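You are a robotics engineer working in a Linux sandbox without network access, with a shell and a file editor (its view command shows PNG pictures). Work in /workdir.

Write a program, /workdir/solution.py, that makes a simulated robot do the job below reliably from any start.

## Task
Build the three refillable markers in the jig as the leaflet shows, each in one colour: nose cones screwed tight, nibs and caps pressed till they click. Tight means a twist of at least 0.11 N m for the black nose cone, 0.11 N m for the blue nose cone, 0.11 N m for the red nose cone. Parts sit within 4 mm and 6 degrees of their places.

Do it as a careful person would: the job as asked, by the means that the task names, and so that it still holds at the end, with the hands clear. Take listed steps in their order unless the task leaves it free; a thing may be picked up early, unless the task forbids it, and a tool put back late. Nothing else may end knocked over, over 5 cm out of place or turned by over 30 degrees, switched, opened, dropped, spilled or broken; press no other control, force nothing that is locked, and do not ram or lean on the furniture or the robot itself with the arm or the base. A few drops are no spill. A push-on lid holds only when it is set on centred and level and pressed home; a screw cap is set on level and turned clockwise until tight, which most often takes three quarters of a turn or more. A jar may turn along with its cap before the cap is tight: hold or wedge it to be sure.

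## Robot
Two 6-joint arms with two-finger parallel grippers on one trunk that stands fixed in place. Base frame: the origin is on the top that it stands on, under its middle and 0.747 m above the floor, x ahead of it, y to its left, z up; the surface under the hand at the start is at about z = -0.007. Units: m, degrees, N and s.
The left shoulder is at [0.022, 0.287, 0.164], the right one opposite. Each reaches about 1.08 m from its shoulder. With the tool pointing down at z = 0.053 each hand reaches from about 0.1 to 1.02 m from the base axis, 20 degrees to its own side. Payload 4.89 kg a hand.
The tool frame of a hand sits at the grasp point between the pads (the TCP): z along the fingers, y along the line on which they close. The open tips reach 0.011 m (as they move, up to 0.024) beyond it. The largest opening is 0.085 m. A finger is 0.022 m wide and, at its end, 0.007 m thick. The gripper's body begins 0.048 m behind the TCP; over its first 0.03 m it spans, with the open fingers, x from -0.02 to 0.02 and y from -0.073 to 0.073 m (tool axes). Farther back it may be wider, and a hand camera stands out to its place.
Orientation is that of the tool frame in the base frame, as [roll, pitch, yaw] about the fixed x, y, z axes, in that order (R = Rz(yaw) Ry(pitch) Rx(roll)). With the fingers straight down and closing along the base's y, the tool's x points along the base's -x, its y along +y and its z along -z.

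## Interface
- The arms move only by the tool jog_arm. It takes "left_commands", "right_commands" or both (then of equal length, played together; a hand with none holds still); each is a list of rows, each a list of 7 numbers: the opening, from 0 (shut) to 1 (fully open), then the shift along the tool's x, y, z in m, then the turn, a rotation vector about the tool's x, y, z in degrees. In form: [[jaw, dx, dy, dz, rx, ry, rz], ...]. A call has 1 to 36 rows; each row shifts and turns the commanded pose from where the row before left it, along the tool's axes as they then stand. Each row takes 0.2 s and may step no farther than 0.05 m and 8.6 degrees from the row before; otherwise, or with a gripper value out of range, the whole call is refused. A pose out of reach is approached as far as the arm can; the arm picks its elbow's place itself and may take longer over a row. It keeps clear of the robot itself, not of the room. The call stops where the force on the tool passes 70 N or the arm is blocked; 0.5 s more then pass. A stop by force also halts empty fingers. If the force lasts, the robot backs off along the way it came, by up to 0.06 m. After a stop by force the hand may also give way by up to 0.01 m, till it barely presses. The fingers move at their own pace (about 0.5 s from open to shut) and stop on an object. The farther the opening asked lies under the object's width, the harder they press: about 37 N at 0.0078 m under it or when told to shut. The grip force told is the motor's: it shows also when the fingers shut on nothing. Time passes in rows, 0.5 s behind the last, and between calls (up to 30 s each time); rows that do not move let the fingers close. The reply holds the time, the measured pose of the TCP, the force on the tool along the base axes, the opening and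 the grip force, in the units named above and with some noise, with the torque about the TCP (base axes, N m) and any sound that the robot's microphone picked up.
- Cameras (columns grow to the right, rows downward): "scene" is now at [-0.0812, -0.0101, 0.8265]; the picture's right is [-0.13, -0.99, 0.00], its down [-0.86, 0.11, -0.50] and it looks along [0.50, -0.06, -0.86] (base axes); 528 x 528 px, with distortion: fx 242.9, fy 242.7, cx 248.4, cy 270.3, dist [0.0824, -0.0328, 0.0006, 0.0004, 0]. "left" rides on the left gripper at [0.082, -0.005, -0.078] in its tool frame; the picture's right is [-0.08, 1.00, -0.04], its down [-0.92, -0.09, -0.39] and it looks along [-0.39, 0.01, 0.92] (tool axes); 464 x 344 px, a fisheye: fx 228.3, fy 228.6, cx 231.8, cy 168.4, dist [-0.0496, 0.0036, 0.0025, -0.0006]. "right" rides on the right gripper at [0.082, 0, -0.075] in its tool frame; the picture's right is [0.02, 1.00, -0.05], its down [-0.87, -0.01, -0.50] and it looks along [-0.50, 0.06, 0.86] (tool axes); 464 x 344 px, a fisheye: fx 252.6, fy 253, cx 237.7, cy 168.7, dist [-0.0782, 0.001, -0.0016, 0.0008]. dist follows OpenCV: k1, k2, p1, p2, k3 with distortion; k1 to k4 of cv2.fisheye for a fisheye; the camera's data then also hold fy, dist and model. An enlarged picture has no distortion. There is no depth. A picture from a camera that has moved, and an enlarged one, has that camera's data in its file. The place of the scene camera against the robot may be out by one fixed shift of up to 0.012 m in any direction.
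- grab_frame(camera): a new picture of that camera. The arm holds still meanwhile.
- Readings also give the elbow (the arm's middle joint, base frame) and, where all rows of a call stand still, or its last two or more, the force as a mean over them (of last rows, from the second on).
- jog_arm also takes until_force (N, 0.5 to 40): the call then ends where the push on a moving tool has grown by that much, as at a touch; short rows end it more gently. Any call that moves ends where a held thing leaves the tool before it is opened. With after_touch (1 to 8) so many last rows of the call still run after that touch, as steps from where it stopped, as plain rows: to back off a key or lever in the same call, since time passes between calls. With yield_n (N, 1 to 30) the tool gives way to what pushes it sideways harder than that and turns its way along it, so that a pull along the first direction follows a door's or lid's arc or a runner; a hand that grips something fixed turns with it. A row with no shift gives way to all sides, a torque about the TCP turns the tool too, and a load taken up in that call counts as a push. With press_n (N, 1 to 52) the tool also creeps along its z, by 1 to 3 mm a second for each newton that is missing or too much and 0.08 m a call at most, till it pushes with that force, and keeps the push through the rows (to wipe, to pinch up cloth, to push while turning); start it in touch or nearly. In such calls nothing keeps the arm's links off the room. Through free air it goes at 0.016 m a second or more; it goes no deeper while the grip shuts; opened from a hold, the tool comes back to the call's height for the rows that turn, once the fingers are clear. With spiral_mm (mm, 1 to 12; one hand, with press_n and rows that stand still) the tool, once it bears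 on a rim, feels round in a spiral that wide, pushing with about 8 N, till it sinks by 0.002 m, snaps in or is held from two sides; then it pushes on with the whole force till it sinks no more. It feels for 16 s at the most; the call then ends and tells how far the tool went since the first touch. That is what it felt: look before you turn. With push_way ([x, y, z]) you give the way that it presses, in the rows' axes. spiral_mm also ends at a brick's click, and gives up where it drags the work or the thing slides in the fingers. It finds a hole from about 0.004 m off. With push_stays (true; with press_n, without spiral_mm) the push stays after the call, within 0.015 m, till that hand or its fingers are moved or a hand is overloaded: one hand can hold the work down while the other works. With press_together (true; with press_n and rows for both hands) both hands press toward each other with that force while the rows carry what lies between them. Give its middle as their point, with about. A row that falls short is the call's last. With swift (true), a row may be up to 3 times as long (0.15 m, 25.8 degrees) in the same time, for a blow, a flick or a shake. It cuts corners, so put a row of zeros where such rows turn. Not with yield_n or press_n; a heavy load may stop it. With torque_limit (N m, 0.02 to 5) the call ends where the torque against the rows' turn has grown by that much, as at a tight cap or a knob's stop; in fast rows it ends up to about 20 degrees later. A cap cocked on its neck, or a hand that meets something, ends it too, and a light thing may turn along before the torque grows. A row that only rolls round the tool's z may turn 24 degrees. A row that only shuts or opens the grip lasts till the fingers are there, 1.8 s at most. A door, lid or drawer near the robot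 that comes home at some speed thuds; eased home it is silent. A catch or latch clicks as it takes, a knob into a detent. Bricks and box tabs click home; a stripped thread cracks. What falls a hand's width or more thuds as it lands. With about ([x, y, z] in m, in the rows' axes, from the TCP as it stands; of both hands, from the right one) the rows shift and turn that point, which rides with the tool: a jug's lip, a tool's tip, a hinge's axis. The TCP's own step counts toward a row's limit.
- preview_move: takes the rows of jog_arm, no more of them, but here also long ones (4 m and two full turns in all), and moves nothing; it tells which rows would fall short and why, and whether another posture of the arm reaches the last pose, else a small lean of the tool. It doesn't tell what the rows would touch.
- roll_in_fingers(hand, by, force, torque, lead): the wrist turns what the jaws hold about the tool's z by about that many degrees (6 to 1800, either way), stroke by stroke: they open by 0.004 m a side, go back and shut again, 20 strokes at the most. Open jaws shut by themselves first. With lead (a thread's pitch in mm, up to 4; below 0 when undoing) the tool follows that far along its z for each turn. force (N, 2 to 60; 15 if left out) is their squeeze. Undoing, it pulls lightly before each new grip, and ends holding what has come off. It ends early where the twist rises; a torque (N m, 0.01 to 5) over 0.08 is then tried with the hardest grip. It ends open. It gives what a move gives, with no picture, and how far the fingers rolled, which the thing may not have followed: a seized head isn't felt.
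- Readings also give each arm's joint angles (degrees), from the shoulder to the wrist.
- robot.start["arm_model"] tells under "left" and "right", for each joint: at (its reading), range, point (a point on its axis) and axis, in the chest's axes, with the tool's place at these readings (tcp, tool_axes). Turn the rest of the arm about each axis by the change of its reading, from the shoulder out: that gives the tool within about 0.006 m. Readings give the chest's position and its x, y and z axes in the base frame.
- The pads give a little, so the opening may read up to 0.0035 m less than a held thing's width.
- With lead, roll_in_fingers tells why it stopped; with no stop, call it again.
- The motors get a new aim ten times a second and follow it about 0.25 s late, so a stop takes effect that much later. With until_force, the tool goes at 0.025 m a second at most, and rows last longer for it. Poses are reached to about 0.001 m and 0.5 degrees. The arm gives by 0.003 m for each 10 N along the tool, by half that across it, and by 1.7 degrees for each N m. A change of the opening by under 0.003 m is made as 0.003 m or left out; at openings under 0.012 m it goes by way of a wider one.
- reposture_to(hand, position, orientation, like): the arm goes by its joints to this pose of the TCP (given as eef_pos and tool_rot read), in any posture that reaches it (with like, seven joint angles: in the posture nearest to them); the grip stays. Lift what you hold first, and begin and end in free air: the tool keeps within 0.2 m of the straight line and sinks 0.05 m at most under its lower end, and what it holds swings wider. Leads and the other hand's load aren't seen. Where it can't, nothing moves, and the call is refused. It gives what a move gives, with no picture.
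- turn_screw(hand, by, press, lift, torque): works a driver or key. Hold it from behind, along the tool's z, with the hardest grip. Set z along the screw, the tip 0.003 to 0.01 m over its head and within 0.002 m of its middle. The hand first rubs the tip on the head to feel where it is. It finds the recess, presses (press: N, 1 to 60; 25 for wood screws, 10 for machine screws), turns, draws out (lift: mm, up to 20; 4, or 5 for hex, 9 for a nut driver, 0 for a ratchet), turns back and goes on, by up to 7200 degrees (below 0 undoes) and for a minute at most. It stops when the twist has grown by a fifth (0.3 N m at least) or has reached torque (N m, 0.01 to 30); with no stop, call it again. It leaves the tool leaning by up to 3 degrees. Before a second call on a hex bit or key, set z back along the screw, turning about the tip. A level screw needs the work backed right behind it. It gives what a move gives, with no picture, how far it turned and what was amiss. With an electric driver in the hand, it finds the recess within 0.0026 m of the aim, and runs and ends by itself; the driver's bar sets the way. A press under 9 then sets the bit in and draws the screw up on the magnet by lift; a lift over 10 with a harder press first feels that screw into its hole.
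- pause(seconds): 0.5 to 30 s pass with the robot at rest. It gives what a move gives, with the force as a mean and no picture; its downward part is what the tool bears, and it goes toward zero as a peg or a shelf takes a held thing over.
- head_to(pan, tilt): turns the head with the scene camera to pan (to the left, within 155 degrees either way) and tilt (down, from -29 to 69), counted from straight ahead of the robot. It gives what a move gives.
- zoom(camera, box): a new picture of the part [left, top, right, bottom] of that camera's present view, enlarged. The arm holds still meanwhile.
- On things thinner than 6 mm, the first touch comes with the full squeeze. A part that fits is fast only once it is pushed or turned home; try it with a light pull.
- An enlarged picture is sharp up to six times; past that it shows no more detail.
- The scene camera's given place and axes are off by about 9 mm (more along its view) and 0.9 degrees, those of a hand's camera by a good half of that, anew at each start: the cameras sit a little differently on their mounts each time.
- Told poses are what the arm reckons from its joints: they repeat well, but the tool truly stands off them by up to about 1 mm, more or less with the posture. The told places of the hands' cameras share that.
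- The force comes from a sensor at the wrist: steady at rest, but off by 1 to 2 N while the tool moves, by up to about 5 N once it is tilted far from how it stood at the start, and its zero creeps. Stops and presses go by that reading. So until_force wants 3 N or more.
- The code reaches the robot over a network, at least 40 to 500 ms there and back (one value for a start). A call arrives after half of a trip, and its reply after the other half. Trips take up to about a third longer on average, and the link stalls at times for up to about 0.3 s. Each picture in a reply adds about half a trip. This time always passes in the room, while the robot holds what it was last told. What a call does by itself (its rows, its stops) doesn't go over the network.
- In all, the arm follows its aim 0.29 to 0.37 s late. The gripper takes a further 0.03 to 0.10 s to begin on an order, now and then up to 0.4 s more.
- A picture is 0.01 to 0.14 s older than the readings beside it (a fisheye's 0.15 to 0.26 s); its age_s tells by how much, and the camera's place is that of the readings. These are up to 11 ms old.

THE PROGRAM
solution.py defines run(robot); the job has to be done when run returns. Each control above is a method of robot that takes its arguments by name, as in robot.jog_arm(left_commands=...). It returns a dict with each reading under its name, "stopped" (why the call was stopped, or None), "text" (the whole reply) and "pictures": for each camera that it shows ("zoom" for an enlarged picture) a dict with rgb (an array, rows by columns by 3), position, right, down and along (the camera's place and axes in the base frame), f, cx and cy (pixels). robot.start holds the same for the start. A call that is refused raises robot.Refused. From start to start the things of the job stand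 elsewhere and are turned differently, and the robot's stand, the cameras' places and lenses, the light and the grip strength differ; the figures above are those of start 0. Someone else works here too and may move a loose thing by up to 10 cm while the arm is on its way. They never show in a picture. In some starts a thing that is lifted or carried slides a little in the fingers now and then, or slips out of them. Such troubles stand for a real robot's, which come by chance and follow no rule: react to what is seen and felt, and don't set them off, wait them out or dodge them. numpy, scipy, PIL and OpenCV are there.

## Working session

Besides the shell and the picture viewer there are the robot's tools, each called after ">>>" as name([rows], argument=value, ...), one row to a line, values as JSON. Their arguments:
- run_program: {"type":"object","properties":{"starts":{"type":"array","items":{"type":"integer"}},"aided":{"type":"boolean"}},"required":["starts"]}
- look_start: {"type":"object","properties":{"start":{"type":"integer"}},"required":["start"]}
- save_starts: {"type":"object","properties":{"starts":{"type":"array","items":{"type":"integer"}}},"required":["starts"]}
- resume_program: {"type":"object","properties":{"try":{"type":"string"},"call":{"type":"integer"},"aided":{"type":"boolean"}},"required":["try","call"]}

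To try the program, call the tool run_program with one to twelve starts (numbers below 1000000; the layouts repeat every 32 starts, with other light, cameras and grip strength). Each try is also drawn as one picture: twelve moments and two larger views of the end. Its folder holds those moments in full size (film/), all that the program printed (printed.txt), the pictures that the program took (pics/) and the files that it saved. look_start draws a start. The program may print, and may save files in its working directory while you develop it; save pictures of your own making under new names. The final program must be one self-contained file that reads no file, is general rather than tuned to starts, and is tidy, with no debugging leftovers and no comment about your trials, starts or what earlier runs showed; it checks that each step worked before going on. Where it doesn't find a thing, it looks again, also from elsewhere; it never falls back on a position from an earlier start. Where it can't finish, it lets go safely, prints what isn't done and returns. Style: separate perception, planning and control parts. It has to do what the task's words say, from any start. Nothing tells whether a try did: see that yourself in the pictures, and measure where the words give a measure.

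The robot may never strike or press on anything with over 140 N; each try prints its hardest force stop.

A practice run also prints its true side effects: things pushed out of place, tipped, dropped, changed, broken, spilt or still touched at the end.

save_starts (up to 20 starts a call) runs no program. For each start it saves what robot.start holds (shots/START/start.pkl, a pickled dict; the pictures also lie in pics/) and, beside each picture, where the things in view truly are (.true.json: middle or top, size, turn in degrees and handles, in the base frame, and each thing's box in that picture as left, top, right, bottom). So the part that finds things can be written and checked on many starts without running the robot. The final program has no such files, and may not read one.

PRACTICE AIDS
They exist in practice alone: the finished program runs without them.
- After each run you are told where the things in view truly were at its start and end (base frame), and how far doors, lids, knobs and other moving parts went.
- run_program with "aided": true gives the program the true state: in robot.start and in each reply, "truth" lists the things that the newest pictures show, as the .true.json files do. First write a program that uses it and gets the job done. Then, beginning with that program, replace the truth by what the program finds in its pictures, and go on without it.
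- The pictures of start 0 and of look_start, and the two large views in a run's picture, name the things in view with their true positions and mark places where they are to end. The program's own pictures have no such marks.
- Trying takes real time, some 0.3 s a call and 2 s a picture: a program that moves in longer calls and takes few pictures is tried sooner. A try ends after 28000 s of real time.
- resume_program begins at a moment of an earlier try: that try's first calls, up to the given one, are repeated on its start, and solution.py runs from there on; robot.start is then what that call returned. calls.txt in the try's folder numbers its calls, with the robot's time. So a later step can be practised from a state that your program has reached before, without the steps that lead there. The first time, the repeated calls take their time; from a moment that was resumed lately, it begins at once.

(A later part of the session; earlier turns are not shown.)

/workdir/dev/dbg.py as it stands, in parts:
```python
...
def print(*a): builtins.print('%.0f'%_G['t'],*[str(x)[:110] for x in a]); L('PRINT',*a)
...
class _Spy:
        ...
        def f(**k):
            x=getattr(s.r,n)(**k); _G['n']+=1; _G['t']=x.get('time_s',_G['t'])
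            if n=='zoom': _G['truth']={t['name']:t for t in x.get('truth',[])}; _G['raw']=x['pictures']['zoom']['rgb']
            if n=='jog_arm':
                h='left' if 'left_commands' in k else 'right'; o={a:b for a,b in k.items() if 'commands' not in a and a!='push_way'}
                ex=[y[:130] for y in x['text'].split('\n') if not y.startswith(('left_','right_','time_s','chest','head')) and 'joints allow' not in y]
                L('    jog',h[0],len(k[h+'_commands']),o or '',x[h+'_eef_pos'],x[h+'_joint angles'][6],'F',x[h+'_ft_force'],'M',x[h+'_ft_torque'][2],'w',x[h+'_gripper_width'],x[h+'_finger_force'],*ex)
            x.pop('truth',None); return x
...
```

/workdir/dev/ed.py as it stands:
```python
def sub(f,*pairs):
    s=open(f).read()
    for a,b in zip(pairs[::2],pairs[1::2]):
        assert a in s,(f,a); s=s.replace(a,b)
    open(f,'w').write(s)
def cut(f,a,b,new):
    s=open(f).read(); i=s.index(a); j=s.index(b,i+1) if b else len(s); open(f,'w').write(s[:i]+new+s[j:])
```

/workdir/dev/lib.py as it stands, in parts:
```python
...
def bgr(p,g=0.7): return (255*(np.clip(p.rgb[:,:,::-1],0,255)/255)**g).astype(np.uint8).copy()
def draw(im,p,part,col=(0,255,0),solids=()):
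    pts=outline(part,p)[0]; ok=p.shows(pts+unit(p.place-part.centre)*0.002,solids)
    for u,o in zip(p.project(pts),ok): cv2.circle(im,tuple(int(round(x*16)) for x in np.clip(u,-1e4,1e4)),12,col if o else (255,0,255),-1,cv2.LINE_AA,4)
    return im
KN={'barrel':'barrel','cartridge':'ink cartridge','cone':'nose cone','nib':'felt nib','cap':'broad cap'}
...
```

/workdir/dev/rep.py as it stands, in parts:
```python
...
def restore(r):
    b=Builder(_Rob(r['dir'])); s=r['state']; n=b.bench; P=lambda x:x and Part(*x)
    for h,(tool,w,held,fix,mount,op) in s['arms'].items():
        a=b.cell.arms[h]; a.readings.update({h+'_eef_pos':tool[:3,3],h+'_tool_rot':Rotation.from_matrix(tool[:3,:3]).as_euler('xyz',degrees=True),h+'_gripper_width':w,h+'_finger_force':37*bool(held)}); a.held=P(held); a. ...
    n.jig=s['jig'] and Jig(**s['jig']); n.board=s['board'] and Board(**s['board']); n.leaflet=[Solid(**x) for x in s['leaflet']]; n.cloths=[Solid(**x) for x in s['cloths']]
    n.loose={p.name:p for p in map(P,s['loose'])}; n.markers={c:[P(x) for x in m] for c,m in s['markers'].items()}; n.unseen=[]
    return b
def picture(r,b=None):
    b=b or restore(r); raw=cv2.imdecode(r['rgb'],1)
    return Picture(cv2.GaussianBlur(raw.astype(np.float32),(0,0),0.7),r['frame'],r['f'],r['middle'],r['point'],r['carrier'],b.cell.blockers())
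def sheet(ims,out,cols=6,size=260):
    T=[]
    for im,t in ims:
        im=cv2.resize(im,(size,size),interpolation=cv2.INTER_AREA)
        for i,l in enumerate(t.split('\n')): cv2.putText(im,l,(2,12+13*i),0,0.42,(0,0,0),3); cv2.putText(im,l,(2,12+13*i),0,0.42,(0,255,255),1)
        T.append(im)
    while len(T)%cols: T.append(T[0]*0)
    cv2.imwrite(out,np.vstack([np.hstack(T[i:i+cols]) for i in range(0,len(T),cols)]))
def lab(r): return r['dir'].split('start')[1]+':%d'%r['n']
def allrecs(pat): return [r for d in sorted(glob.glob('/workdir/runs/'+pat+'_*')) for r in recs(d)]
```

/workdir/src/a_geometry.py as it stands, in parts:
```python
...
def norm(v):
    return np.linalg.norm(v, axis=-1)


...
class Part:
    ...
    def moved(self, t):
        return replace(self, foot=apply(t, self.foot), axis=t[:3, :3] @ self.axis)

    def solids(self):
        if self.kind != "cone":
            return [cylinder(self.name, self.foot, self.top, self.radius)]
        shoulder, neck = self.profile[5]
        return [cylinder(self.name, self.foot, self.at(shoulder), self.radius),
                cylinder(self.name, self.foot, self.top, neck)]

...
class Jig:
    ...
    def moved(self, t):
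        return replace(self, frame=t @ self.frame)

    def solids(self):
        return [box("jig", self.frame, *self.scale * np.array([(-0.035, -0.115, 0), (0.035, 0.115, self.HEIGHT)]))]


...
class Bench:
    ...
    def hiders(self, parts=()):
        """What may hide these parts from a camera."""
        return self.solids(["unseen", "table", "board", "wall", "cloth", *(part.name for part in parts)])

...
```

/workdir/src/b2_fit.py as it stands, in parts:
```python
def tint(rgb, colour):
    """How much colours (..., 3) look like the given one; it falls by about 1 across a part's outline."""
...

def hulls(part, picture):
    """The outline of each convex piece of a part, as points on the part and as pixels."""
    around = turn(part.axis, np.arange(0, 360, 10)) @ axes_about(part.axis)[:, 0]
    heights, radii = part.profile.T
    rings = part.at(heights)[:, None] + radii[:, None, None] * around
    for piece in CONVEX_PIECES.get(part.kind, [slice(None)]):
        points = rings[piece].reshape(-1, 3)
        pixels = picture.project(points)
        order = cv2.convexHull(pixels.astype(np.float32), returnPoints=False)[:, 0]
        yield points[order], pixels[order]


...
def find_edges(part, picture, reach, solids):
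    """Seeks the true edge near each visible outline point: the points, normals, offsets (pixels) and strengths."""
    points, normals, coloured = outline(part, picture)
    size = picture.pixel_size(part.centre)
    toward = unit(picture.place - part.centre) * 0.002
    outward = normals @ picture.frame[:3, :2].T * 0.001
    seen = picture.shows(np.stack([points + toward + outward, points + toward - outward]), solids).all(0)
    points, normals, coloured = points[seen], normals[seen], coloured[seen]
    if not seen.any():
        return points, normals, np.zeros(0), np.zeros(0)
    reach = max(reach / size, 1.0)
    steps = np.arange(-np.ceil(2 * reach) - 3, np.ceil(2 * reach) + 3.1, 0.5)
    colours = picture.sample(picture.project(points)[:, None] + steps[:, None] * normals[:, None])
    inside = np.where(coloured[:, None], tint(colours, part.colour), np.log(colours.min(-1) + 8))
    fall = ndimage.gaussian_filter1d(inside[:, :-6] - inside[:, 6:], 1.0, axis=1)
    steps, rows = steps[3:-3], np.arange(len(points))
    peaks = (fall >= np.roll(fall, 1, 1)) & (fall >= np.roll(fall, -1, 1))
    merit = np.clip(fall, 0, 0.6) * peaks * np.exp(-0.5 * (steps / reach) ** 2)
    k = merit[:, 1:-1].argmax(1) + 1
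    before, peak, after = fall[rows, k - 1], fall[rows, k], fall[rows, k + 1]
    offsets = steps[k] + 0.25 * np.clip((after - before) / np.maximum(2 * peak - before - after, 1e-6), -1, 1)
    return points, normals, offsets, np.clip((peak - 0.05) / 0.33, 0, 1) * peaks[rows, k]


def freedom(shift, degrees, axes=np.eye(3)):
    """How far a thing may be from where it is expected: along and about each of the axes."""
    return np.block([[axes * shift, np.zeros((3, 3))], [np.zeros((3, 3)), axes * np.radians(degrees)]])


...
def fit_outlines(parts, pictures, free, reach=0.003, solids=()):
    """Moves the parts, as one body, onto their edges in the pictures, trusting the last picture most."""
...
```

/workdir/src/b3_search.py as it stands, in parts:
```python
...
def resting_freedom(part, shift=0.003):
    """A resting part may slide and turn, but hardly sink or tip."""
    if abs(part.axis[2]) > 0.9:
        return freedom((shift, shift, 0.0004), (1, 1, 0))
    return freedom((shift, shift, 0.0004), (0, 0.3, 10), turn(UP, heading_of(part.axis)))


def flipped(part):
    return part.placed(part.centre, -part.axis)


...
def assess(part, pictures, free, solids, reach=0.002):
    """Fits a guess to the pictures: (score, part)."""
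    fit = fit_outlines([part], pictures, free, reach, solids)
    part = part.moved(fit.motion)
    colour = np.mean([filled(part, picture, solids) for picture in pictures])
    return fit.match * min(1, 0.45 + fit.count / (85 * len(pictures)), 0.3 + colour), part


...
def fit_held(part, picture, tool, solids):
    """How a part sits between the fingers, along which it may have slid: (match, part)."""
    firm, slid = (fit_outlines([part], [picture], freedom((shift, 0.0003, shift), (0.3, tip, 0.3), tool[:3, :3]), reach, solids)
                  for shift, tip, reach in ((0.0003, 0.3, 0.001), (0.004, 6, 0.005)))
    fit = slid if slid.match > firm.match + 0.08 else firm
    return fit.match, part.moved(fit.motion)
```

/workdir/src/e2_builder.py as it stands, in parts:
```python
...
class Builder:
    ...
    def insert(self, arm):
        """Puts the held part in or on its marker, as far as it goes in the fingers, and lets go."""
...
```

View /workdir/v/a.png

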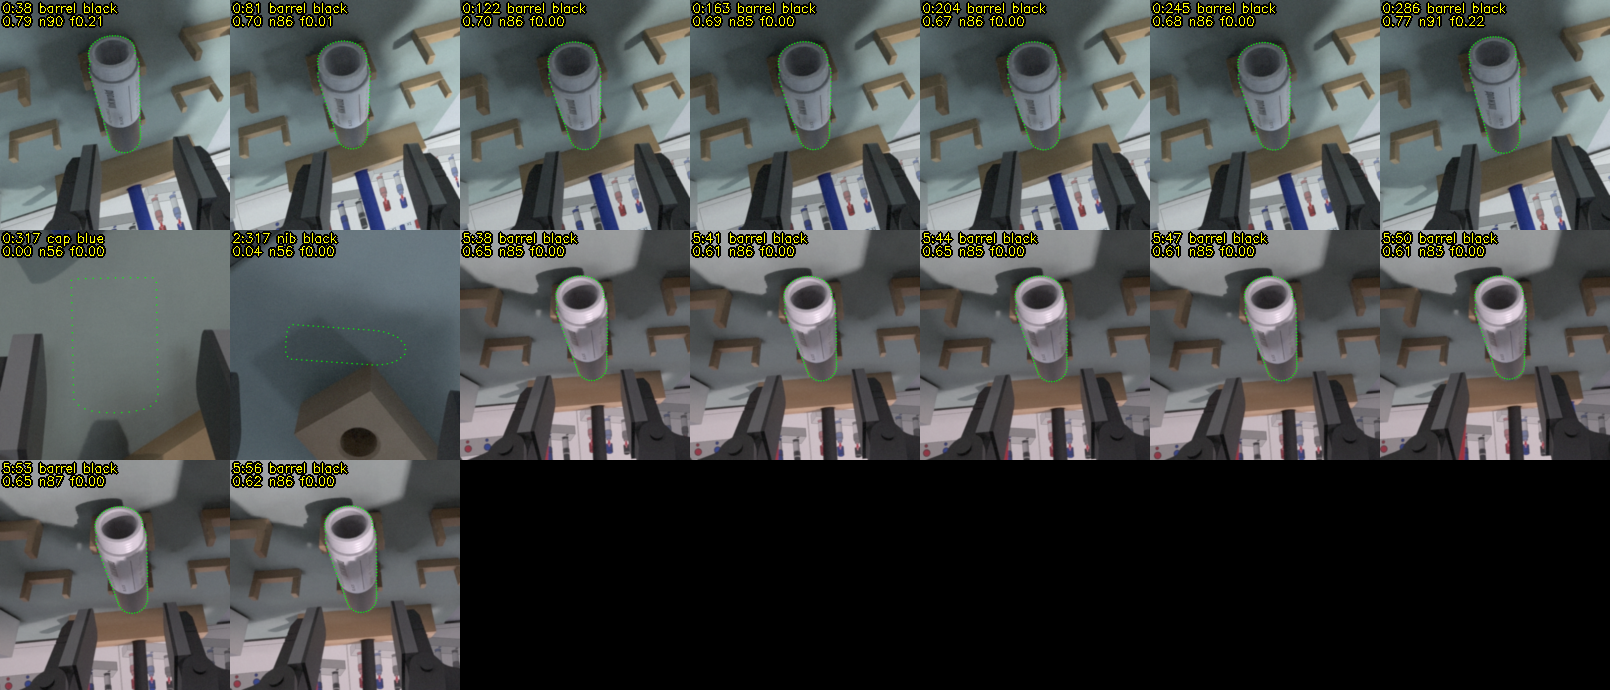

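View /workdir/v/b.png

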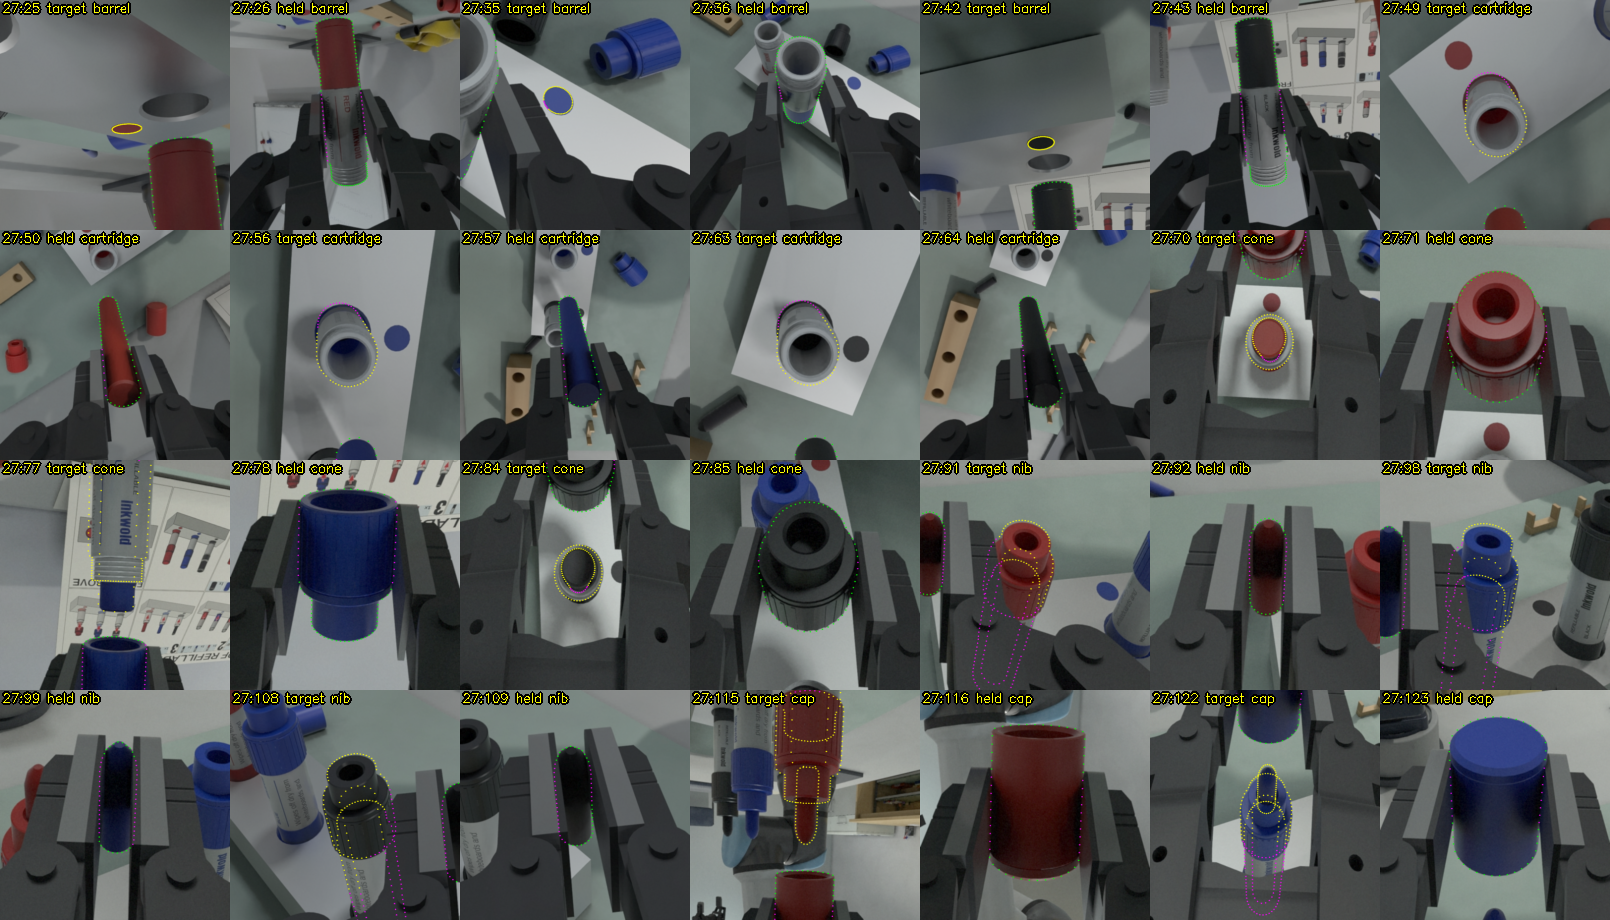

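```bash
cd /workdir && grep -n -B32 -A3 'PRINT black barrel: it did not go in' runs/030_start0/log.txt | cut -c1-260 | sed -E 's/ +/ /g'; echo; grep -v ' jog ' runs/030_start27/log.txt | grep -m1 -B14 'PRINT black cap' | cut -c1-220| sed -E 's/ +/ /g'
```

```text
195- 296.6 #116 jog l 2 [0.1874, 0.173, 0.0406] 68.6 F [0.0, -0.4, 0.8] M -0.01 w 0.0248 36.9
196- 298.4 #117 jog l 4 [0.1874, 0.1731, 0.0754] 68.6 F [0.1, 0.1, -0.9] M -0.03 w 0.0248 36.8
197- 298.4 #117 > insert left
198- 307.1 #118 jog l 36 [0.3202, 0.0396, 0.1232] -151.7 F [-0.3, 0.4, -0.1] M -0.03 w 0.0248 36.4
199- 308.3 #119 jog l 1 [0.3202, 0.0396, 0.1232] -151.6 F [-0.3, 0.6, 0.1] M -0.05 w 0.0248 37.2
200- 308.3 #119 > see_target left black
201- 308.3 #120 pic 39 see_target left d0.19 el83
202- 308.3 #120 fit_outlines 0.99 n112 [ 0.1 0.9 -0.4] <black dot [0.3133 0.0321 0.0414] ax[0. 0. 1.] >
203- 308.3 #120 > see_held left
204- 308.3 #121 pic 40 see_held left d0.13 el71
205- 308.3 #121 fit_held [0.5433 <black barrel [0.3383 0.037 0.1033] ax[ 0.05 -0.02 1. ] err[-0.7 1. -1.7] tilt0>] was err[0.7 0.2 0.4] tilt0
206- 308.3 #121 < see_held 0.004656 cpu0.1
207- 311.3 #122 jog l 4 [0.3216, 0.0404, 0.1196] -153.4 F [-1.0, 0.5, 0.3] M -0.01 w 0.0248 37.4
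208- 312.8 #123 jog l 2 [0.3217, 0.0407, 0.1128] -153.1 F [-0.1, 0.2, -0.2] M -0.01 w 0.0248 37.1
209- 314.2 #124 jog l 2 [0.3213, 0.0396, 0.1126] -153.2 F [-0.6, 0.2, 0.0] M 0.01 w 0.0248 36.6
210- 315.6 #125 jog l 2 [0.3206, 0.0409, 0.1134] -153.2 F [-0.3, 0.2, 0.1] M -0.01 w 0.0248 37.1
211- 318.1 #126 jog l 26 {'until_force': 4} [0.3204, 0.0409, 0.1051] -153.2 F [-0.6, 0.0, 1.3] M 0.04 w 0.0248 36.9 stopped in row 8 (left hand): the force on the tool changed by as much as was asked; the commanded pose now lies on the row's line
212- 326.1 #127 jog l 5 {'press_n': 10, 'spiral_mm': 4} [0.3184, 0.0409, 0.0835] -151.8 F [0.2, 0.1, 1.7] M -0.02 w 0.0248 36.5 the left tool went since the first touch: [-0.0018, -0.0003, -0.0211] stopped in row 5 (left hand): it sank and bears again, 
213- 328.0 #128 jog l 4 [0.3185, 0.0409, 0.123] -151.8 F [-0.7, 0.1, 0.1] M -0.01 w 0.0248 37.1
214- 328.0 #128 ! insert Trouble('it did not go in')
215- 328.0 #128 > take_back left <G c3.3 m6.0 w25 >
216- 328.0 #128 > lay_down left [0.1881 0.1725 0.0405] 0.03697
217- 335.8 #129 jog l 32 [0.1878, 0.1724, 0.0758] 68.5 F [0.0, -0.3, -0.1] M -0.01 w 0.0248 37.3
218- 337.3 #130 jog l 2 [0.1878, 0.1725, 0.0758] 68.6 F [-0.3, -0.2, 0.4] M -0.01 w 0.0248 37.0
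219- 338.7 #131 jog l 2 [0.1884, 0.1724, 0.0748] 68.4 F [0.1, -0.5, 0.4] M 0.02 w 0.0248 37.1
220- 340.1 #132 jog l 2 [0.1885, 0.1725, 0.0758] 68.1 F [-0.2, -0.3, -0.1] M -0.01 w 0.0248 37.1
221- 344.7 #133 jog l 18 {'until_force': 4} [0.188, 0.1723, 0.0408] 68.4 F [-0.2, -0.1, 2.2] M 0.02 w 0.0248 36.8
222- 344.7 #133 > let_go left 0.03697
223- 346.3 #134 jog l 2 [0.188, 0.1724, 0.0396] 68.4 F [-0.5, -0.1, 0.8] M -0.03 w 0.0364 0.0
224- 348.1 #135 jog l 4 [0.188, 0.1726, 0.0803] 68.3 F [-0.3, 0.1, -0.2] M -0.04 w 0.0364 0.0
225- 348.1 #135 < let_go <black barrel [0.2068 0.1792 0.0226] ax[-0.98 -0.17 -0.04] err[-132.2 143.2 -82.4] tilt0> cpu0.0
226- 348.1 #135 ! add Trouble('it did not go in')
227: 348.1 #135 PRINT black barrel: it did not go in
228- 348.1 #135 > add barrel red
229- 348.1 #135 > look_over [ 0.3695 -0.1129 0.0016]
230- 352.8 #136 jog l 18 [0.3732, -0.0786, 0.3639] -45.1 F [-0.3, 0.2, -0.1] M -0.01 w 0.0853 0.0

1634.3 #724 fit_outlines 0.68 n216 [-0.7 0.5 0.2] <blue cap [0.3281 0.0153 0.1412] ax[0. 0. 1.] err[-0.9 0.3 1.2] tilt0>
1634.3 #724 assess [0.6997 <blue cap [0.3283 0.0152 0.1412] ax[0.01 0. 1. ] err[-0.7 0.2 1.2] tilt0>]
1634.3 #724 < see_marker True cpu0.5
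1634.3 #724 > add cap black
1634.3 #724 > inspect <black cap [ 0.2638 -0.4451 0.0046] ax[-0.96 -0.27 -0. ] err[-0.2 0.9 -0.4] tilt90>
1642.4 #726 pic 126 inspect right d0.17 el45
1642.4 #726 locate [0.6845 <black cap [ 0.2646 -0.4461 0.0048] ax[-0.97 -0.26 0. ] err[ 0.6 -0.1 -0.2] tilt90>]
1649.6 #728 pic 127 inspect right d0.17 el80
1649.6 #728 locate [0.694 <black cap [ 0.2658 -0.446 0.0047] ax[ 0.97 0.26 -0. ] err[ 1.8 0. -0.3] tilt90>]
1649.6 #728 locate [0.425 <black cone [ 0.2656 -0.447 0.0052] ax[-0.97 -0.26 -0.01] err[ -62.4 -539. -107.8] tilt0>]
1649.6 #728 < inspect [<black cap [ 0.2658 -0.446 0.0047] ax[-0.97 -0.26 0. ] err[ 1.8 0. -0.3] tilt90> [pic126 pic127]] cpu1.9
1649.6 #728 > reach left <G c1.8 m6.0 w27 MOVE> <black cap [ 0.2658 -0.446 0.0047] ax[-0.97 -0.26 0. ] err[ 1.8 0. -0.3] tilt90> [pic126 pic127]
1665.2 #730 ! reach Trouble('no free way for the left arm')
1665.2 #730 ! add Trouble('no free way for the left arm')
1665.2 #730 PRINT black cap: no free way for the left arm
```

```bash
cd /workdir && sed -E 's/ +/ /g; s/stopped in row ([0-9]+) \((left|right) hand\): /STOP\1 /; s/the force on the tool changed.*/force/; s/the torque grew.*/torque/; s/(until_|_limit|_n)//g' runs/030_start5/log.txt | awk '/> add cartridge red/,/> add cartridge blue/ {if (/> insert/) p=1; if(p) print} /> add cartridge blue/{p=0} /> add cone red/,/> add cone blue/ {if (/< see_held/) p=1; if(p) print}' | tr -d "'," | cut -c1-170
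```

```text
 454.9 #172 > insert right
 458.7 #173 jog r 15 [0.3497 -0.1318 0.2224] 128.1 F [0.1 0.7 0.6] M 0.01 w 0.0152 29.4
 458.7 #173 > see_target right red
 458.7 #174 pic 60 see_target right d0.21 el76
 458.7 #174 fit_outlines 0.22 n43 [ 1.3 0.2 -0. ] <red barrel [ 0.3581 -0.0991 0.0549] ax[0. 0. 1.] err[ 1.1 -0.1 -0.1] tilt0>
 458.7 #174 > see_held right
 458.7 #175 pic 61 see_held right d0.15 el57
 458.7 #175 fit_held [0.8687 <red cartridge [ 0.3497 -0.1325 0.1709] ax[0. 0.01 1. ] err[ 0.7 0.5 -0.1] tilt1>] was err[0.5 0.6 0.1] tilt1
 458.7 #175 < see_held 0.0004954 cpu0.0
 460.5 #176 jog r 4 [0.3564 -0.099 0.2197] 132.0 F [-0.1 0.3 0.3] M 0.01 w 0.0152 29.0
 461.6 #177 jog r 2 [0.3573 -0.0987 0.2119] 131.5 F [-0.4 0.5 0.5] M 0.03 w 0.0152 29.5
 462.6 #178 jog r 2 [0.3574 -0.0985 0.2128] 132.0 F [-0.3 0.9 0.2] M 0.02 w 0.0152 29.8
 463.7 #179 jog r 2 [0.3575 -0.0985 0.2116] 131.6 F [-0.3 0.6 -0.1] M 0.02 w 0.0152 29.9
 466.2 #180 jog r 9 {force: 4} [0.3573 -0.098 0.2022] 131.6 F [-0.2 0.9 1.8] M 0.02 w 0.0152 29.9 STOP9 force
 468.5 #181 jog r 36 {force: 16} [0.3578 -0.0986 0.1937] 131.5 F [-0.1 0.7 0.6] M 0.02 w 0.0152 29.8 STOP9 force
 468.5 #181 > let_go right 0.0254
 469.8 #182 jog r 2 [0.3565 -0.0987 0.1948] 131.6 F [-0.7 0.5 0.4] M 0.01 w 0.026 0.1
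 471.2 #183 jog r 4 [0.3561 -0.0987 0.2302] 131.6 F [-0.1 1.0 -0.5] M -0.01 w 0.026 0.0
 471.2 #183 < let_go <red cartridge [ 0.3576 -0.099 0.1422] ax[0.01 0.01 1. ] err[ 8.6 34. -28.8] tilt1> cpu0.0
 471.2 #183 > press <red cartridge [ 0.3576 -0.099 0.1422] ax[0.01 0.01 1. ] err[ 8.6 34. -28.8] tilt1>
 472.8 #184 jog r 4 [0.3584 -0.0988 0.2334] 134.9 F [-0.3 0.5 0.3] M 0.0 w 0.0 24.1
 473.8 #185 jog r 2 [0.3586 -0.099 0.2254] 135.2 F [-0.1 0.9 0.7] M 0.02 w 0.0 23.9
 475.0 #186 jog r 2 [0.3574 -0.0976 0.2266] 135.1 F [-0.7 0.4 -0.1] M 0.01 w 0.0 23.8
 476.1 #187 jog r 2 [0.3582 -0.0987 0.2266] 134.9 F [-0.6 0.0 0.5] M 0.01 w 0.0 23.9
 484.1 #188 jog r 36 {force: 22} [0.3588 -0.0983 0.1398] 135.0 F [-0.3 1.0 3.4] M 0.02 w 0.0 19.7 STOP36 force
 485.1 #189 jog r 2 [0.3581 -0.099 0.1399] 135.0 F [-0.3 0.8 1.2] M 0.01 w 0.0 23.9
 489.0 #190 jog r 16 {force: 38} [0.3601 -0.098 0.139] 135.0 F [-0.7 0.1 37.5] M 0.01 w 0.0 20.1
 490.0 #191 jog r 2 [0.3587 -0.0985 0.1394] 135.0 F [-0.1 1.1 8.4] M 0.01 w 0.0 20.2
 491.1 #192 jog r 2 [0.3584 -0.0988 0.1396] 135.0 F [-0.3 0.8 3.2] M 0.0 w 0.0 19.6
 492.1 #193 jog r 2 [0.3584 -0.0988 0.1396] 135.0 F [-0.4 0.5 0.7] M 0.01 w 0.0 22.7
 493.2 #194 jog r 2 [0.3583 -0.099 0.1598] 135.0 F [-1.1 1.0 -0.1] M 0.0 w 0.0 23.6
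 493.2 #194 > see_marker red
 495.7 #195 jog r 9 [0.3425 -0.0659 0.1738] 133.7 F [-0.9 -1.3 2.1] M 0.1 w 0.0852 0.1
 495.7 #196 pic 62 see_marker right d0.17 el30
 499.0 #197 jog r 12 [0.3211 -0.0944 0.173] 67.0 F [0.2 0.0 1.4] M 0.01 w 0.0852 0.1
 499.0 #198 pic 63 see_marker right d0.17 el30
 499.0 #198 fit_outlines 0.35 n131 [ 0.9 0.2 -0. ] <red cartridge [ 0.3571 -0.0995 0.0637] ax[0.01 0.01 1. ] err[ 0.1 -0.5 0.7] tilt0>
 499.0 #198 assess [0.4262 <red cartridge [ 0.3574 -0.0995 0.0638] ax[0.01 0.01 1. ] err[ 0.4 -0.5 0.8] tilt0>]
 499.0 #198 < see_marker True cpu0.4
 499.0 #198 > add cartridge blue
 669.9 #281 < see_held 0.0003852 cpu0.1
 671.9 #282 jog r 5 [0.3734 -0.0986 0.1514] 9.6 F [-1.4 3.9 1.2] M 0.55 w 0.028 29.2
 672.9 #283 jog r 2 [0.3744 -0.0973 0.1447] 9.3 F [-1.4 4.2 2.1] M 0.62 w 0.028 29.4
 674.0 #284 jog r 2 [0.3733 -0.0983 0.1447] 9.3 F [-0.8 4.5 1.8] M 0.62 w 0.028 29.2
 675.0 #285 jog r 2 [0.3734 -0.0984 0.1446] 9.4 F [-1.0 4.1 1.8] M 0.59 w 0.028 29.6
 678.8 #286 jog r 16 {force: 4} [0.3746 -0.0989 0.1254] 9.6 F [-0.9 3.3 2.3] M 0.48 w 0.028 28.6 STOP16 force
 680.1 #287 jog r 14 {force: 4} [0.3743 -0.0988 0.1252] 9.6 F [-1.1 3.6 2.1] M 0.51 w 0.028 29.8 STOP4 force
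 680.1 #287 > let_go right 0.03868
 681.3 #288 jog r 2 [0.3744 -0.0988 0.1251] 9.6 F [-0.8 3.3 1.7] M 0.48 w 0.0388 0.2
 683.1 #289 jog r 5 [0.3744 -0.0988 0.1729] 9.6 F [-1.3 3.7 1.2] M 0.53 w 0.0388 0.0
 683.1 #289 < let_go <red cone [ 0.3589 -0.0993 0.1206] ax[0.01 0.02 1. ] err[ 35.9 0.7 -30.4] tilt1> cpu0.0
 683.1 #289 > screw <red cone [ 0.3589 -0.0993 0.1206] ax[0.01 0.02 1. ] err[ 35.9 0.7 -30.4] tilt1>
 691.1 #290 jog r 36 [0.3592 -0.0996 0.1777] -160.3 F [-0.9 0.2 0.7] M 0.02 w 0.032 0.1
 692.1 #291 jog r 2 [0.3592 -0.0984 0.1725] -159.6 F [-0.5 0.4 0.8] M 0.02 w 0.032 0.2
 693.2 #292 jog r 2 [0.3593 -0.0993 0.1728] -160.2 F [-0.3 0.6 0.5] M 0.02 w 0.032 0.0
 694.2 #293 jog r 2 [0.3581 -0.0991 0.1728] -160.1 F [-0.7 0.6 0.8] M 0.02 w 0.032 0.1
 696.9 #294 jog r 10 {force: 4} [0.3578 -0.0987 0.1526] -160.2 F [-1.1 0.2 0.8] M 0.01 w 0.032 0.2
 697.9 #295 jog r 2 [0.3594 -0.0988 0.1526] -160.2 F [-0.8 0.3 0.5] M 0.02 w 0.032 0.1
 699.0 #296 jog r 2 [0.3593 -0.0988 0.1525] -159.7 F [-0.3 0.1 0.2] M 0.01 w 0.032 0.0
 700.0 #297 jog r 2 [0.3593 -0.0987 0.1525] -160.0 F [-0.4 0.0 0.2] M 0.01 w 0.032 0.2
 701.3 #298 jog r 2 [0.3593 -0.0987 0.1527] -160.0 F [-0.5 0.1 0.6] M 0.01 w 0.02 30.7
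 702.9 #299 jog r 5 {press: 15} [0.3596 -0.0988 0.1524] -160.1 F [-0.5 0.1 15.3] M 0.01 w 0.02 29.7
 709.2 #300 jog r 16 {press: 15 torque: 0.06} [0.3598 -0.099 0.15] 159.9 F [-1.1 0.3 13.5] M 0.03 w 0.0196 29.8
 710.3 #301 jog r 2 [0.3588 -0.0989 0.1501] 160.1 F [-0.1 0.5 4.3] M 0.03 w 0.0196 29.7
 711.3 #302 jog r 2 [0.3589 -0.099 0.1502] 160.1 F [-0.4 0.1 1.1] M 0.02 w 0.0196 29.9
 712.6 #303 jog r 2 [0.3589 -0.0989 0.1502] 160.1 F [-0.7 0.3 1.1] M 0.02 w 0.0316 0.0
 717.2 #304 jog r 20 [0.359 -0.099 0.1523] -160.1 F [-0.6 0.7 0.8] M 0.01 w 0.0316 0.0
 718.3 #305 jog r 2 [0.3591 -0.0992 0.1502] -160.1 F [-0.2 -0.1 0.3] M 0.02 w 0.0316 0.0
 719.5 #306 jog r 2 [0.3592 -0.0991 0.1504] -159.8 F [-0.5 -0.1 0.7] M 0.03 w 0.02 30.1
 721.2 #307 jog r 5 {press: 15} [0.3597 -0.0987 0.1501] -159.9 F [-0.4 0.2 15.2] M 0.02 w 0.02 30.1
 727.5 #308 jog r 16 {press: 15 torque: 0.06} [0.3596 -0.0983 0.1476] 160.0 F [-1.2 0.3 13.5] M 0.02 w 0.02 29.6
 728.5 #309 jog r 2 [0.3596 -0.099 0.1477] 159.9 F [-0.4 1.0 5.0] M 0.01 w 0.02 29.8
 729.6 #310 jog r 2 [0.3595 -0.099 0.1478] 160.0 F [-0.1 0.5 1.4] M 0.01 w 0.02 30.1
 730.8 #311 jog r 2 [0.3595 -0.099 0.1478] 160.0 F [-0.1 0.2 0.9] M 0.02 w 0.032 0.1
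 735.3 #312 jog r 19 [0.359 -0.0993 0.15] -160.1 F [-0.4 0.1 0.0] M 0.01 w 0.032 0.1
 736.3 #313 jog r 2 [0.359 -0.0995 0.148] -160.0 F [-0.3 0.6 0.6] M 0.02 w 0.032 0.1
 737.4 #314 jog r 2 [0.3594 -0.0984 0.1478] -159.6 F [-1.1 0.4 0.7] M 0.0 w 0.032 0.2
 738.4 #315 jog r 2 [0.359 -0.0997 0.1478] -160.3 F [-1.1 0.0 0.0] M 0.01 w 0.032 0.0
 739.7 #316 jog r 2 [0.359 -0.0997 0.1479] -160.3 F [-0.9 0.0 0.2] M 0.02 w 0.02 30.1
 741.3 #317 jog r 5 {press: 15} [0.3597 -0.0989 0.1475] -160.2 F [-0.8 -0.2 14.6] M 0.01 w 0.02 29.2
 747.5 #318 jog r 16 {press: 15 torque: 0.06} [0.3589 -0.0981 0.1455] 125.0 F [-1.9 1.3 1.4] M 0.02 w 0.02 29.5 STOP16 torque
 748.8 #319 jog r 2 [0.3599 -0.0986 0.1452] 124.4 F [-1.0 0.4 0.5] M 0.01 w 0.032 0.1
 753.0 #320 jog r 18 [0.3597 -0.0984 0.1473] -160.0 F [-0.8 -0.2 0.5] M 0.01 w 0.032 0.0
 754.0 #321 jog r 2 [0.3584 -0.0991 0.1452] -159.7 F [-0.9 0.6 0.5] M 0.02 w 0.032 0.1
 755.1 #322 jog r 2 [0.3594 -0.0994 0.1465] -160.1 F [-0.8 0.5 0.5] M 0.0 w 0.032 0.1
 756.1 #323 jog r 2 [0.3584 -0.0983 0.145] -159.6 F [-0.9 0.2 0.4] M 0.02 w 0.032 0.0
 757.5 #324 jog r 2 [0.3583 -0.0982 0.1451] -159.6 F [-1.2 -0.1 0.9] M 0.01 w 0.0196 29.9
 759.1 #325 jog r 5 {press: 35} [0.3612 -0.097 0.1435] -159.6 F [-1.7 -1.5 35.6] M 0.0 w 0.0196 30.5
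 760.6 #326 jog r 36 {press: 35 torque: 0.16} [0.3612 -0.0974 0.144] -150.6 F [-1.3 -0.3 4.7] M 0.01 w 0.0196 29.8 STOP3 torque
 761.7 #327 jog r 2 [0.3612 -0.0976 0.1444] -150.6 F [-0.8 -0.1 0.3] M 0.01 w 0.0196 29.6
 762.9 #328 jog r 2 [0.3612 -0.0976 0.1445] -150.6 F [-0.6 0.4 0.3] M 0.01 w 0.0316 0.1
 764.2 #329 jog r 3 [0.3609 -0.0978 0.1748] -150.6 F [-1.1 0.1 0.4] M -0.01 w 0.0316 0.1
 764.2 #329 > see_marker red
 766.7 #330 jog r 9 [0.3943 -0.1027 0.187] -149.3 F [-1.3 2.4 0.1] M 0.15 w 0.0852 0.0
 766.7 #331 pic 79 see_marker right d0.17 el30
 770.0 #332 jog r 12 [0.3719 -0.1326 0.1862] -99.1 F [0.4 3.6 -0.3] M 0.12 w 0.0852 0.1
 770.0 #333 pic 80 see_marker right d0.17 el30
 770.0 #333 fit_outlines 0.66 n210 [-0.8 -0.8 -0.2] <red cone [ 0.3573 -0.0996 0.1127] ax[-0. 0.01 1. ] err[ 0.3 -0.6 -0.3] tilt0>
 770.0 #333 assess [0.8933 <red cone [ 0.3573 -0.0996 0.1126] ax[-0.01 0. 1. ] err[ 0.3 -0.6 -0.4] tilt0>]
 770.0 #333 < see_marker True cpu0.4
 770.0 #333 > add cone blue
```

```bash
cd /workdir && export OMP_NUM_THREADS=1 && cat > /tmp/t8.py <<'E'
exec(open('/workdir/dev/rep.py').read())
R=[r for r in allrecs(sys.argv[1] if len(sys.argv)>1 else '030') if r['tag']!='add']; out={}
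def err(p,r):
    t=r['truth'].get(p.colour+' '+KN[p.kind]); return norm(p.centre-t['centre'])*1000 if t else np.nan
for i,r in enumerate(R):
    if not r['state']['job']: continue
    k,c=r['state']['job']; t=r['tag']
    if t=='see_marker' and k=='barrel' and R[i-1]['tag']==t:
        b=restore(r); P=[picture(R[i-1]),picture(r)]; parts=b.bench.markers[c]; f=fit_outlines(parts,P,freedom((0.0015, 0.0015, 0.0005), (0.5, 0.5, 0)),0.003,b.bench.hiders(parts))
        out.setdefault(t,[]).append('%.2f/%.1f'%(f.match,err(parts[0].moved(f.motion),r)))
    if t=='see_target' and k in('cartridge','cone'):
        b=restore(r); a=b.cell.arms[r['cam']]; parts=b.bench.markers[c]; f=fit_outlines(parts,[picture(r)],freedom((0.0008, 0.0008, 0.0003), 0),0.002,b.bench.hiders(parts)+a.held.moved(a.tool).solids())
        out.setdefault(t+k,[]).append('%.2f/%.1f>%.1f'%(f.match,err(parts[0],r),err(parts[0].moved(f.motion),r)))
    if t=='see_held' and k=='barrel':
        b=restore(r); a=b.cell.arms[r['cam']]; s,p=fit_held(a.held.moved(a.tool),picture(r),a.tool,b.bench.hiders())
        out.setdefault(t,[]).append('%.2f/%.1f/%.1f'%(s,err(p,r),p.lean))
    if t=='inspect' and k=='barrel' and R[i-1]['tag']==t and R[i+1]['tag']=='confirm':
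        b=restore(r); part=b.bench.loose[c+' barrel']; H=b.bench.hiders([part]); P=[picture(R[i-1]),picture(r)]; s,p=assess(part,P,resting_freedom(part),H,0.003); s2=assess(flipped(part),P,resting_freedom(part),H,0.003)[0]
        out.setdefault(t,[]).append('%.2f(%.2f)/%.1f'%(s,s2,err(p,r)))
for k,v in out.items(): print(k,*v)
E
python3 /tmp/t8.py; python3 - <<'E'
import sys; sys.path.insert(0,'dev')
from ed import *
sub('src/b2_fit.py','''    inside = np.where(coloured[:, None], tint(colours, part.colour), np.log(colours.min(-1) + 8))
    fall = ndimage.gaussian_filter1d(inside[:, :-6] - inside[:, 6:], 1.0, axis=1)
''','''    fall_of = lambda values: ndimage.gaussian_filter1d(values[:, :-6] - values[:, 6:], 1.0, axis=1)
    fall = fall_of(tint(colours, part.colour))
    fall[~coloured] = norm(fall_of(np.log(colours[~coloured] + 8) @ CONTRASTS))
''','''def hulls(part, picture):''','''CONTRASTS = np.array([(0.6, 0.6, 0.6), (-1.2, 2.4, -1.2), (1.2, 0, -1.2)]).T  # what sets a grey thing off


def hulls(part, picture):''')
E
python3 /tmp/t8.py
```

```text
inspect 0.66(0.04)/0.4 0.76(0.05)/1.3 0.68(0.05)/0.6 0.57(0.04)/1.2 0.61(0.06)/0.4 0.63(0.05)/0.7 0.63(0.05)/0.7 0.64(0.06)/0.6 0.64(0.04)/0.6 0.69(0.04)/0.6 0.74(0.03)/1.2 0.63(0.06)/1.2 0.58(0.06)/1.2 0.54(0.04)/0.8 0.64(0.07)/0.4 0.82(0.08)/1.2 0.78(0.04)/1.0 0.68(0.06)/0.9 0.63(0.06)/0.8 0.74(0.06)/0.8 0.65(0.07)/1.3 0.67(0.05)/1.2 0.68(0.05)/1.4 0.68(0.04)/1.5 0.69(0.04)/1.5 0.69(0.04)/1.4 0.69(0.05)/1.3
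see_held 0.40/1.2/0.3 0.54/0.7/0.4 0.54/2.1/3.2 0.57/2.7/3.3 0.43/0.5/0.5 0.53/0.3/0.3 0.61/1.1/0.3 0.48/1.0/0.3 0.64/0.6/0.6 0.67/4.3/2.2 0.44/0.9/0.1 0.53/1.1/0.3
see_marker 0.15/0.7 0.28/0.9 0.12/3.5 0.22/2.7 0.15/0.6 0.49/2.6 0.34/1.2 0.25/0.8 0.28/2.1 0.27/0.4 0.31/0.5
see_targetcartridge 0.40/0.9>0.7 0.32/3.3>0.9 0.24/2.6>0.6 0.31/1.2>1.8 0.23/0.8>0.8 0.22/1.5>1.6 0.22/0.4>1.1 0.35/0.5>0.3
see_targetcone 0.52/1.6>1.7 0.14/0.5>0.6 0.25/1.2>1.5 0.57/1.8>1.8 0.31/1.1>1.3 0.42/1.3>1.4 0.55/0.6>0.8 0.37/0.7>1.1
inspect 0.83(0.13)/0.4 0.80(0.13)/1.3 0.75(0.13)/0.6 0.61(0.09)/2.0 0.69(0.12)/0.4 0.71(0.12)/0.7 0.71(0.13)/0.8 0.72(0.13)/0.7 0.71(0.13)/0.6 0.80(0.12)/0.6 0.86(0.12)/1.1 0.73(0.15)/1.2 0.60(0.13)/1.7 0.71(0.13)/0.8 0.80(0.13)/0.2 0.86(0.14)/1.3 0.88(0.12)/0.9 0.78(0.14)/0.9 0.81(0.13)/0.8 0.67(0.11)/2.8 0.73(0.15)/1.4 0.78(0.14)/1.3 0.79(0.13)/1.4 0.79(0.13)/1.5 0.80(0.13)/1.5 0.78(0.13)/1.4 0.79(0.13)/1.3
see_held 0.57/1.3/0.2 0.64/0.7/0.4 0.58/0.5/0.0 0.58/0.8/0.6 0.64/0.5/0.5 0.64/0.4/0.5 0.69/1.1/0.3 0.86/0.8/0.2 0.74/0.6/0.6 0.81/0.9/0.3 0.86/0.6/0.2 0.95/1.2/0.2
see_marker 0.55/2.0 0.48/1.0 0.53/2.7 0.58/1.3 0.46/1.9 0.55/2.3 0.72/1.1 0.52/1.9 0.64/1.0 0.52/0.7 0.65/0.3
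see_targetcartridge 0.65/0.9>0.7 0.80/3.3>0.9 0.71/2.6>1.6 0.69/1.2>0.9 0.69/0.8>0.7 0.90/1.5>0.5 0.58/0.4>2.6 0.90/0.5>0.3
see_targetcone 0.71/1.6>1.7 0.49/0.5>1.1 0.72/1.2>1.7 0.69/1.8>1.8 0.78/1.1>1.4 0.58/1.3>1.4 0.67/0.6>0.8 0.59/0.7>1.0
```

```bash
cd /workdir && export OMP_NUM_THREADS=1 && cat > /tmp/t9.py <<'E'
exec(open('/workdir/dev/rep.py').read())
R=[r for r in allrecs('030') if r['tag']!='add']; ims=[]
def err(p,r):
    t=r['truth'].get(p.colour+' '+KN[p.kind]); return ((p.centre-t['centre'])*1000).round(1)
for i,r in enumerate(R):
    if not r['state']['job']: continue
    k,c=r['state']['job']; t=r['tag']
    if t=='see_marker' and k=='barrel' and R[i-1]['tag']==t:
        b=restore(r); P=[picture(R[i-1]),picture(r)]; parts=b.bench.markers[c]; H=b.bench.hiders(parts); f=fit_outlines(parts,P,freedom((0.0015, 0.0015, 0.0005), (0.5, 0.5, 0)),0.003,H)
        q=parts[0].moved(f.motion)
        g=fit_outlines(parts+b.bench.jig.dots,P,freedom((0.0015, 0.0015, 0.0005), 0),0.002,H)
        print(lab(r),r['cam'],err(parts[0],r),err(q,r),round(q.lean,1),err(parts[0].moved(g.motion),r),round(g.match,2))
        ims+=[(draw(bgr(p),p,q,solids=H),lab(r)) for p in P]
sheet(ims[:12],'v/a.png',6,270)
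E
python3 /tmp/t9.py
```

```text
0:28 left [ 0.6 -0.2 -0.4] [-0.4 -0.4 -1.9] 0.2 [ 0.   0.4 -0.9] 0.61
0:35 right [ 0.4  0.2 -0.4] [ 0.4 -1.   0.1] 0.5 [ 0.4 -0.7 -0.3] 0.71
0:290 left [-0.8  1.7 -2.2] [ 0.9  0.9 -2.4] 0.6 [-0.4  1.4 -1.9] 0.68
2:31 left [-1.   0.3 -0. ] [-0.5 -0.8 -0.9] 0.8 [-1.  -0.2  0.4] 0.53
2:41 left [-0.7  0.4 -0.4] [ 0.6  0.6 -1.8] 0.7 [ 0.8  0.7 -1.3] 0.42
2:48 right [0.3 0.6 1.6] [ 1.4 -1.8 -0.4] 2.0 [ 0.2 -0.3  2.1] 0.53
27:28 left [ 0.8 -0.4  1.4] [ 0.6 -0.5  0.7] 0.4 [ 0.4 -0.2  0.5] 0.66
27:38 left [ 0.7  0.1 -0.3] [ 1.5  0.6 -1. ] 0.3 [1.2 0.6 0.5] 0.71
27:45 left [ 3.8 -0.8  0.3] [ 0.5 -0.1 -0.9] 0.9 [ 3.  -0.  -0.8] 0.48
5:28 left [-0.8 -0.6 -0.2] [-0.4 -0.6 -0.2] 0.3 [-0.5 -1.  -0.4] 0.6
5:35 left [ 0.4 -0.2  0.5] [ 0.1 -0.2 -0.2] 0.3 [-0.1 -0.1 -0.4] 0.66
```

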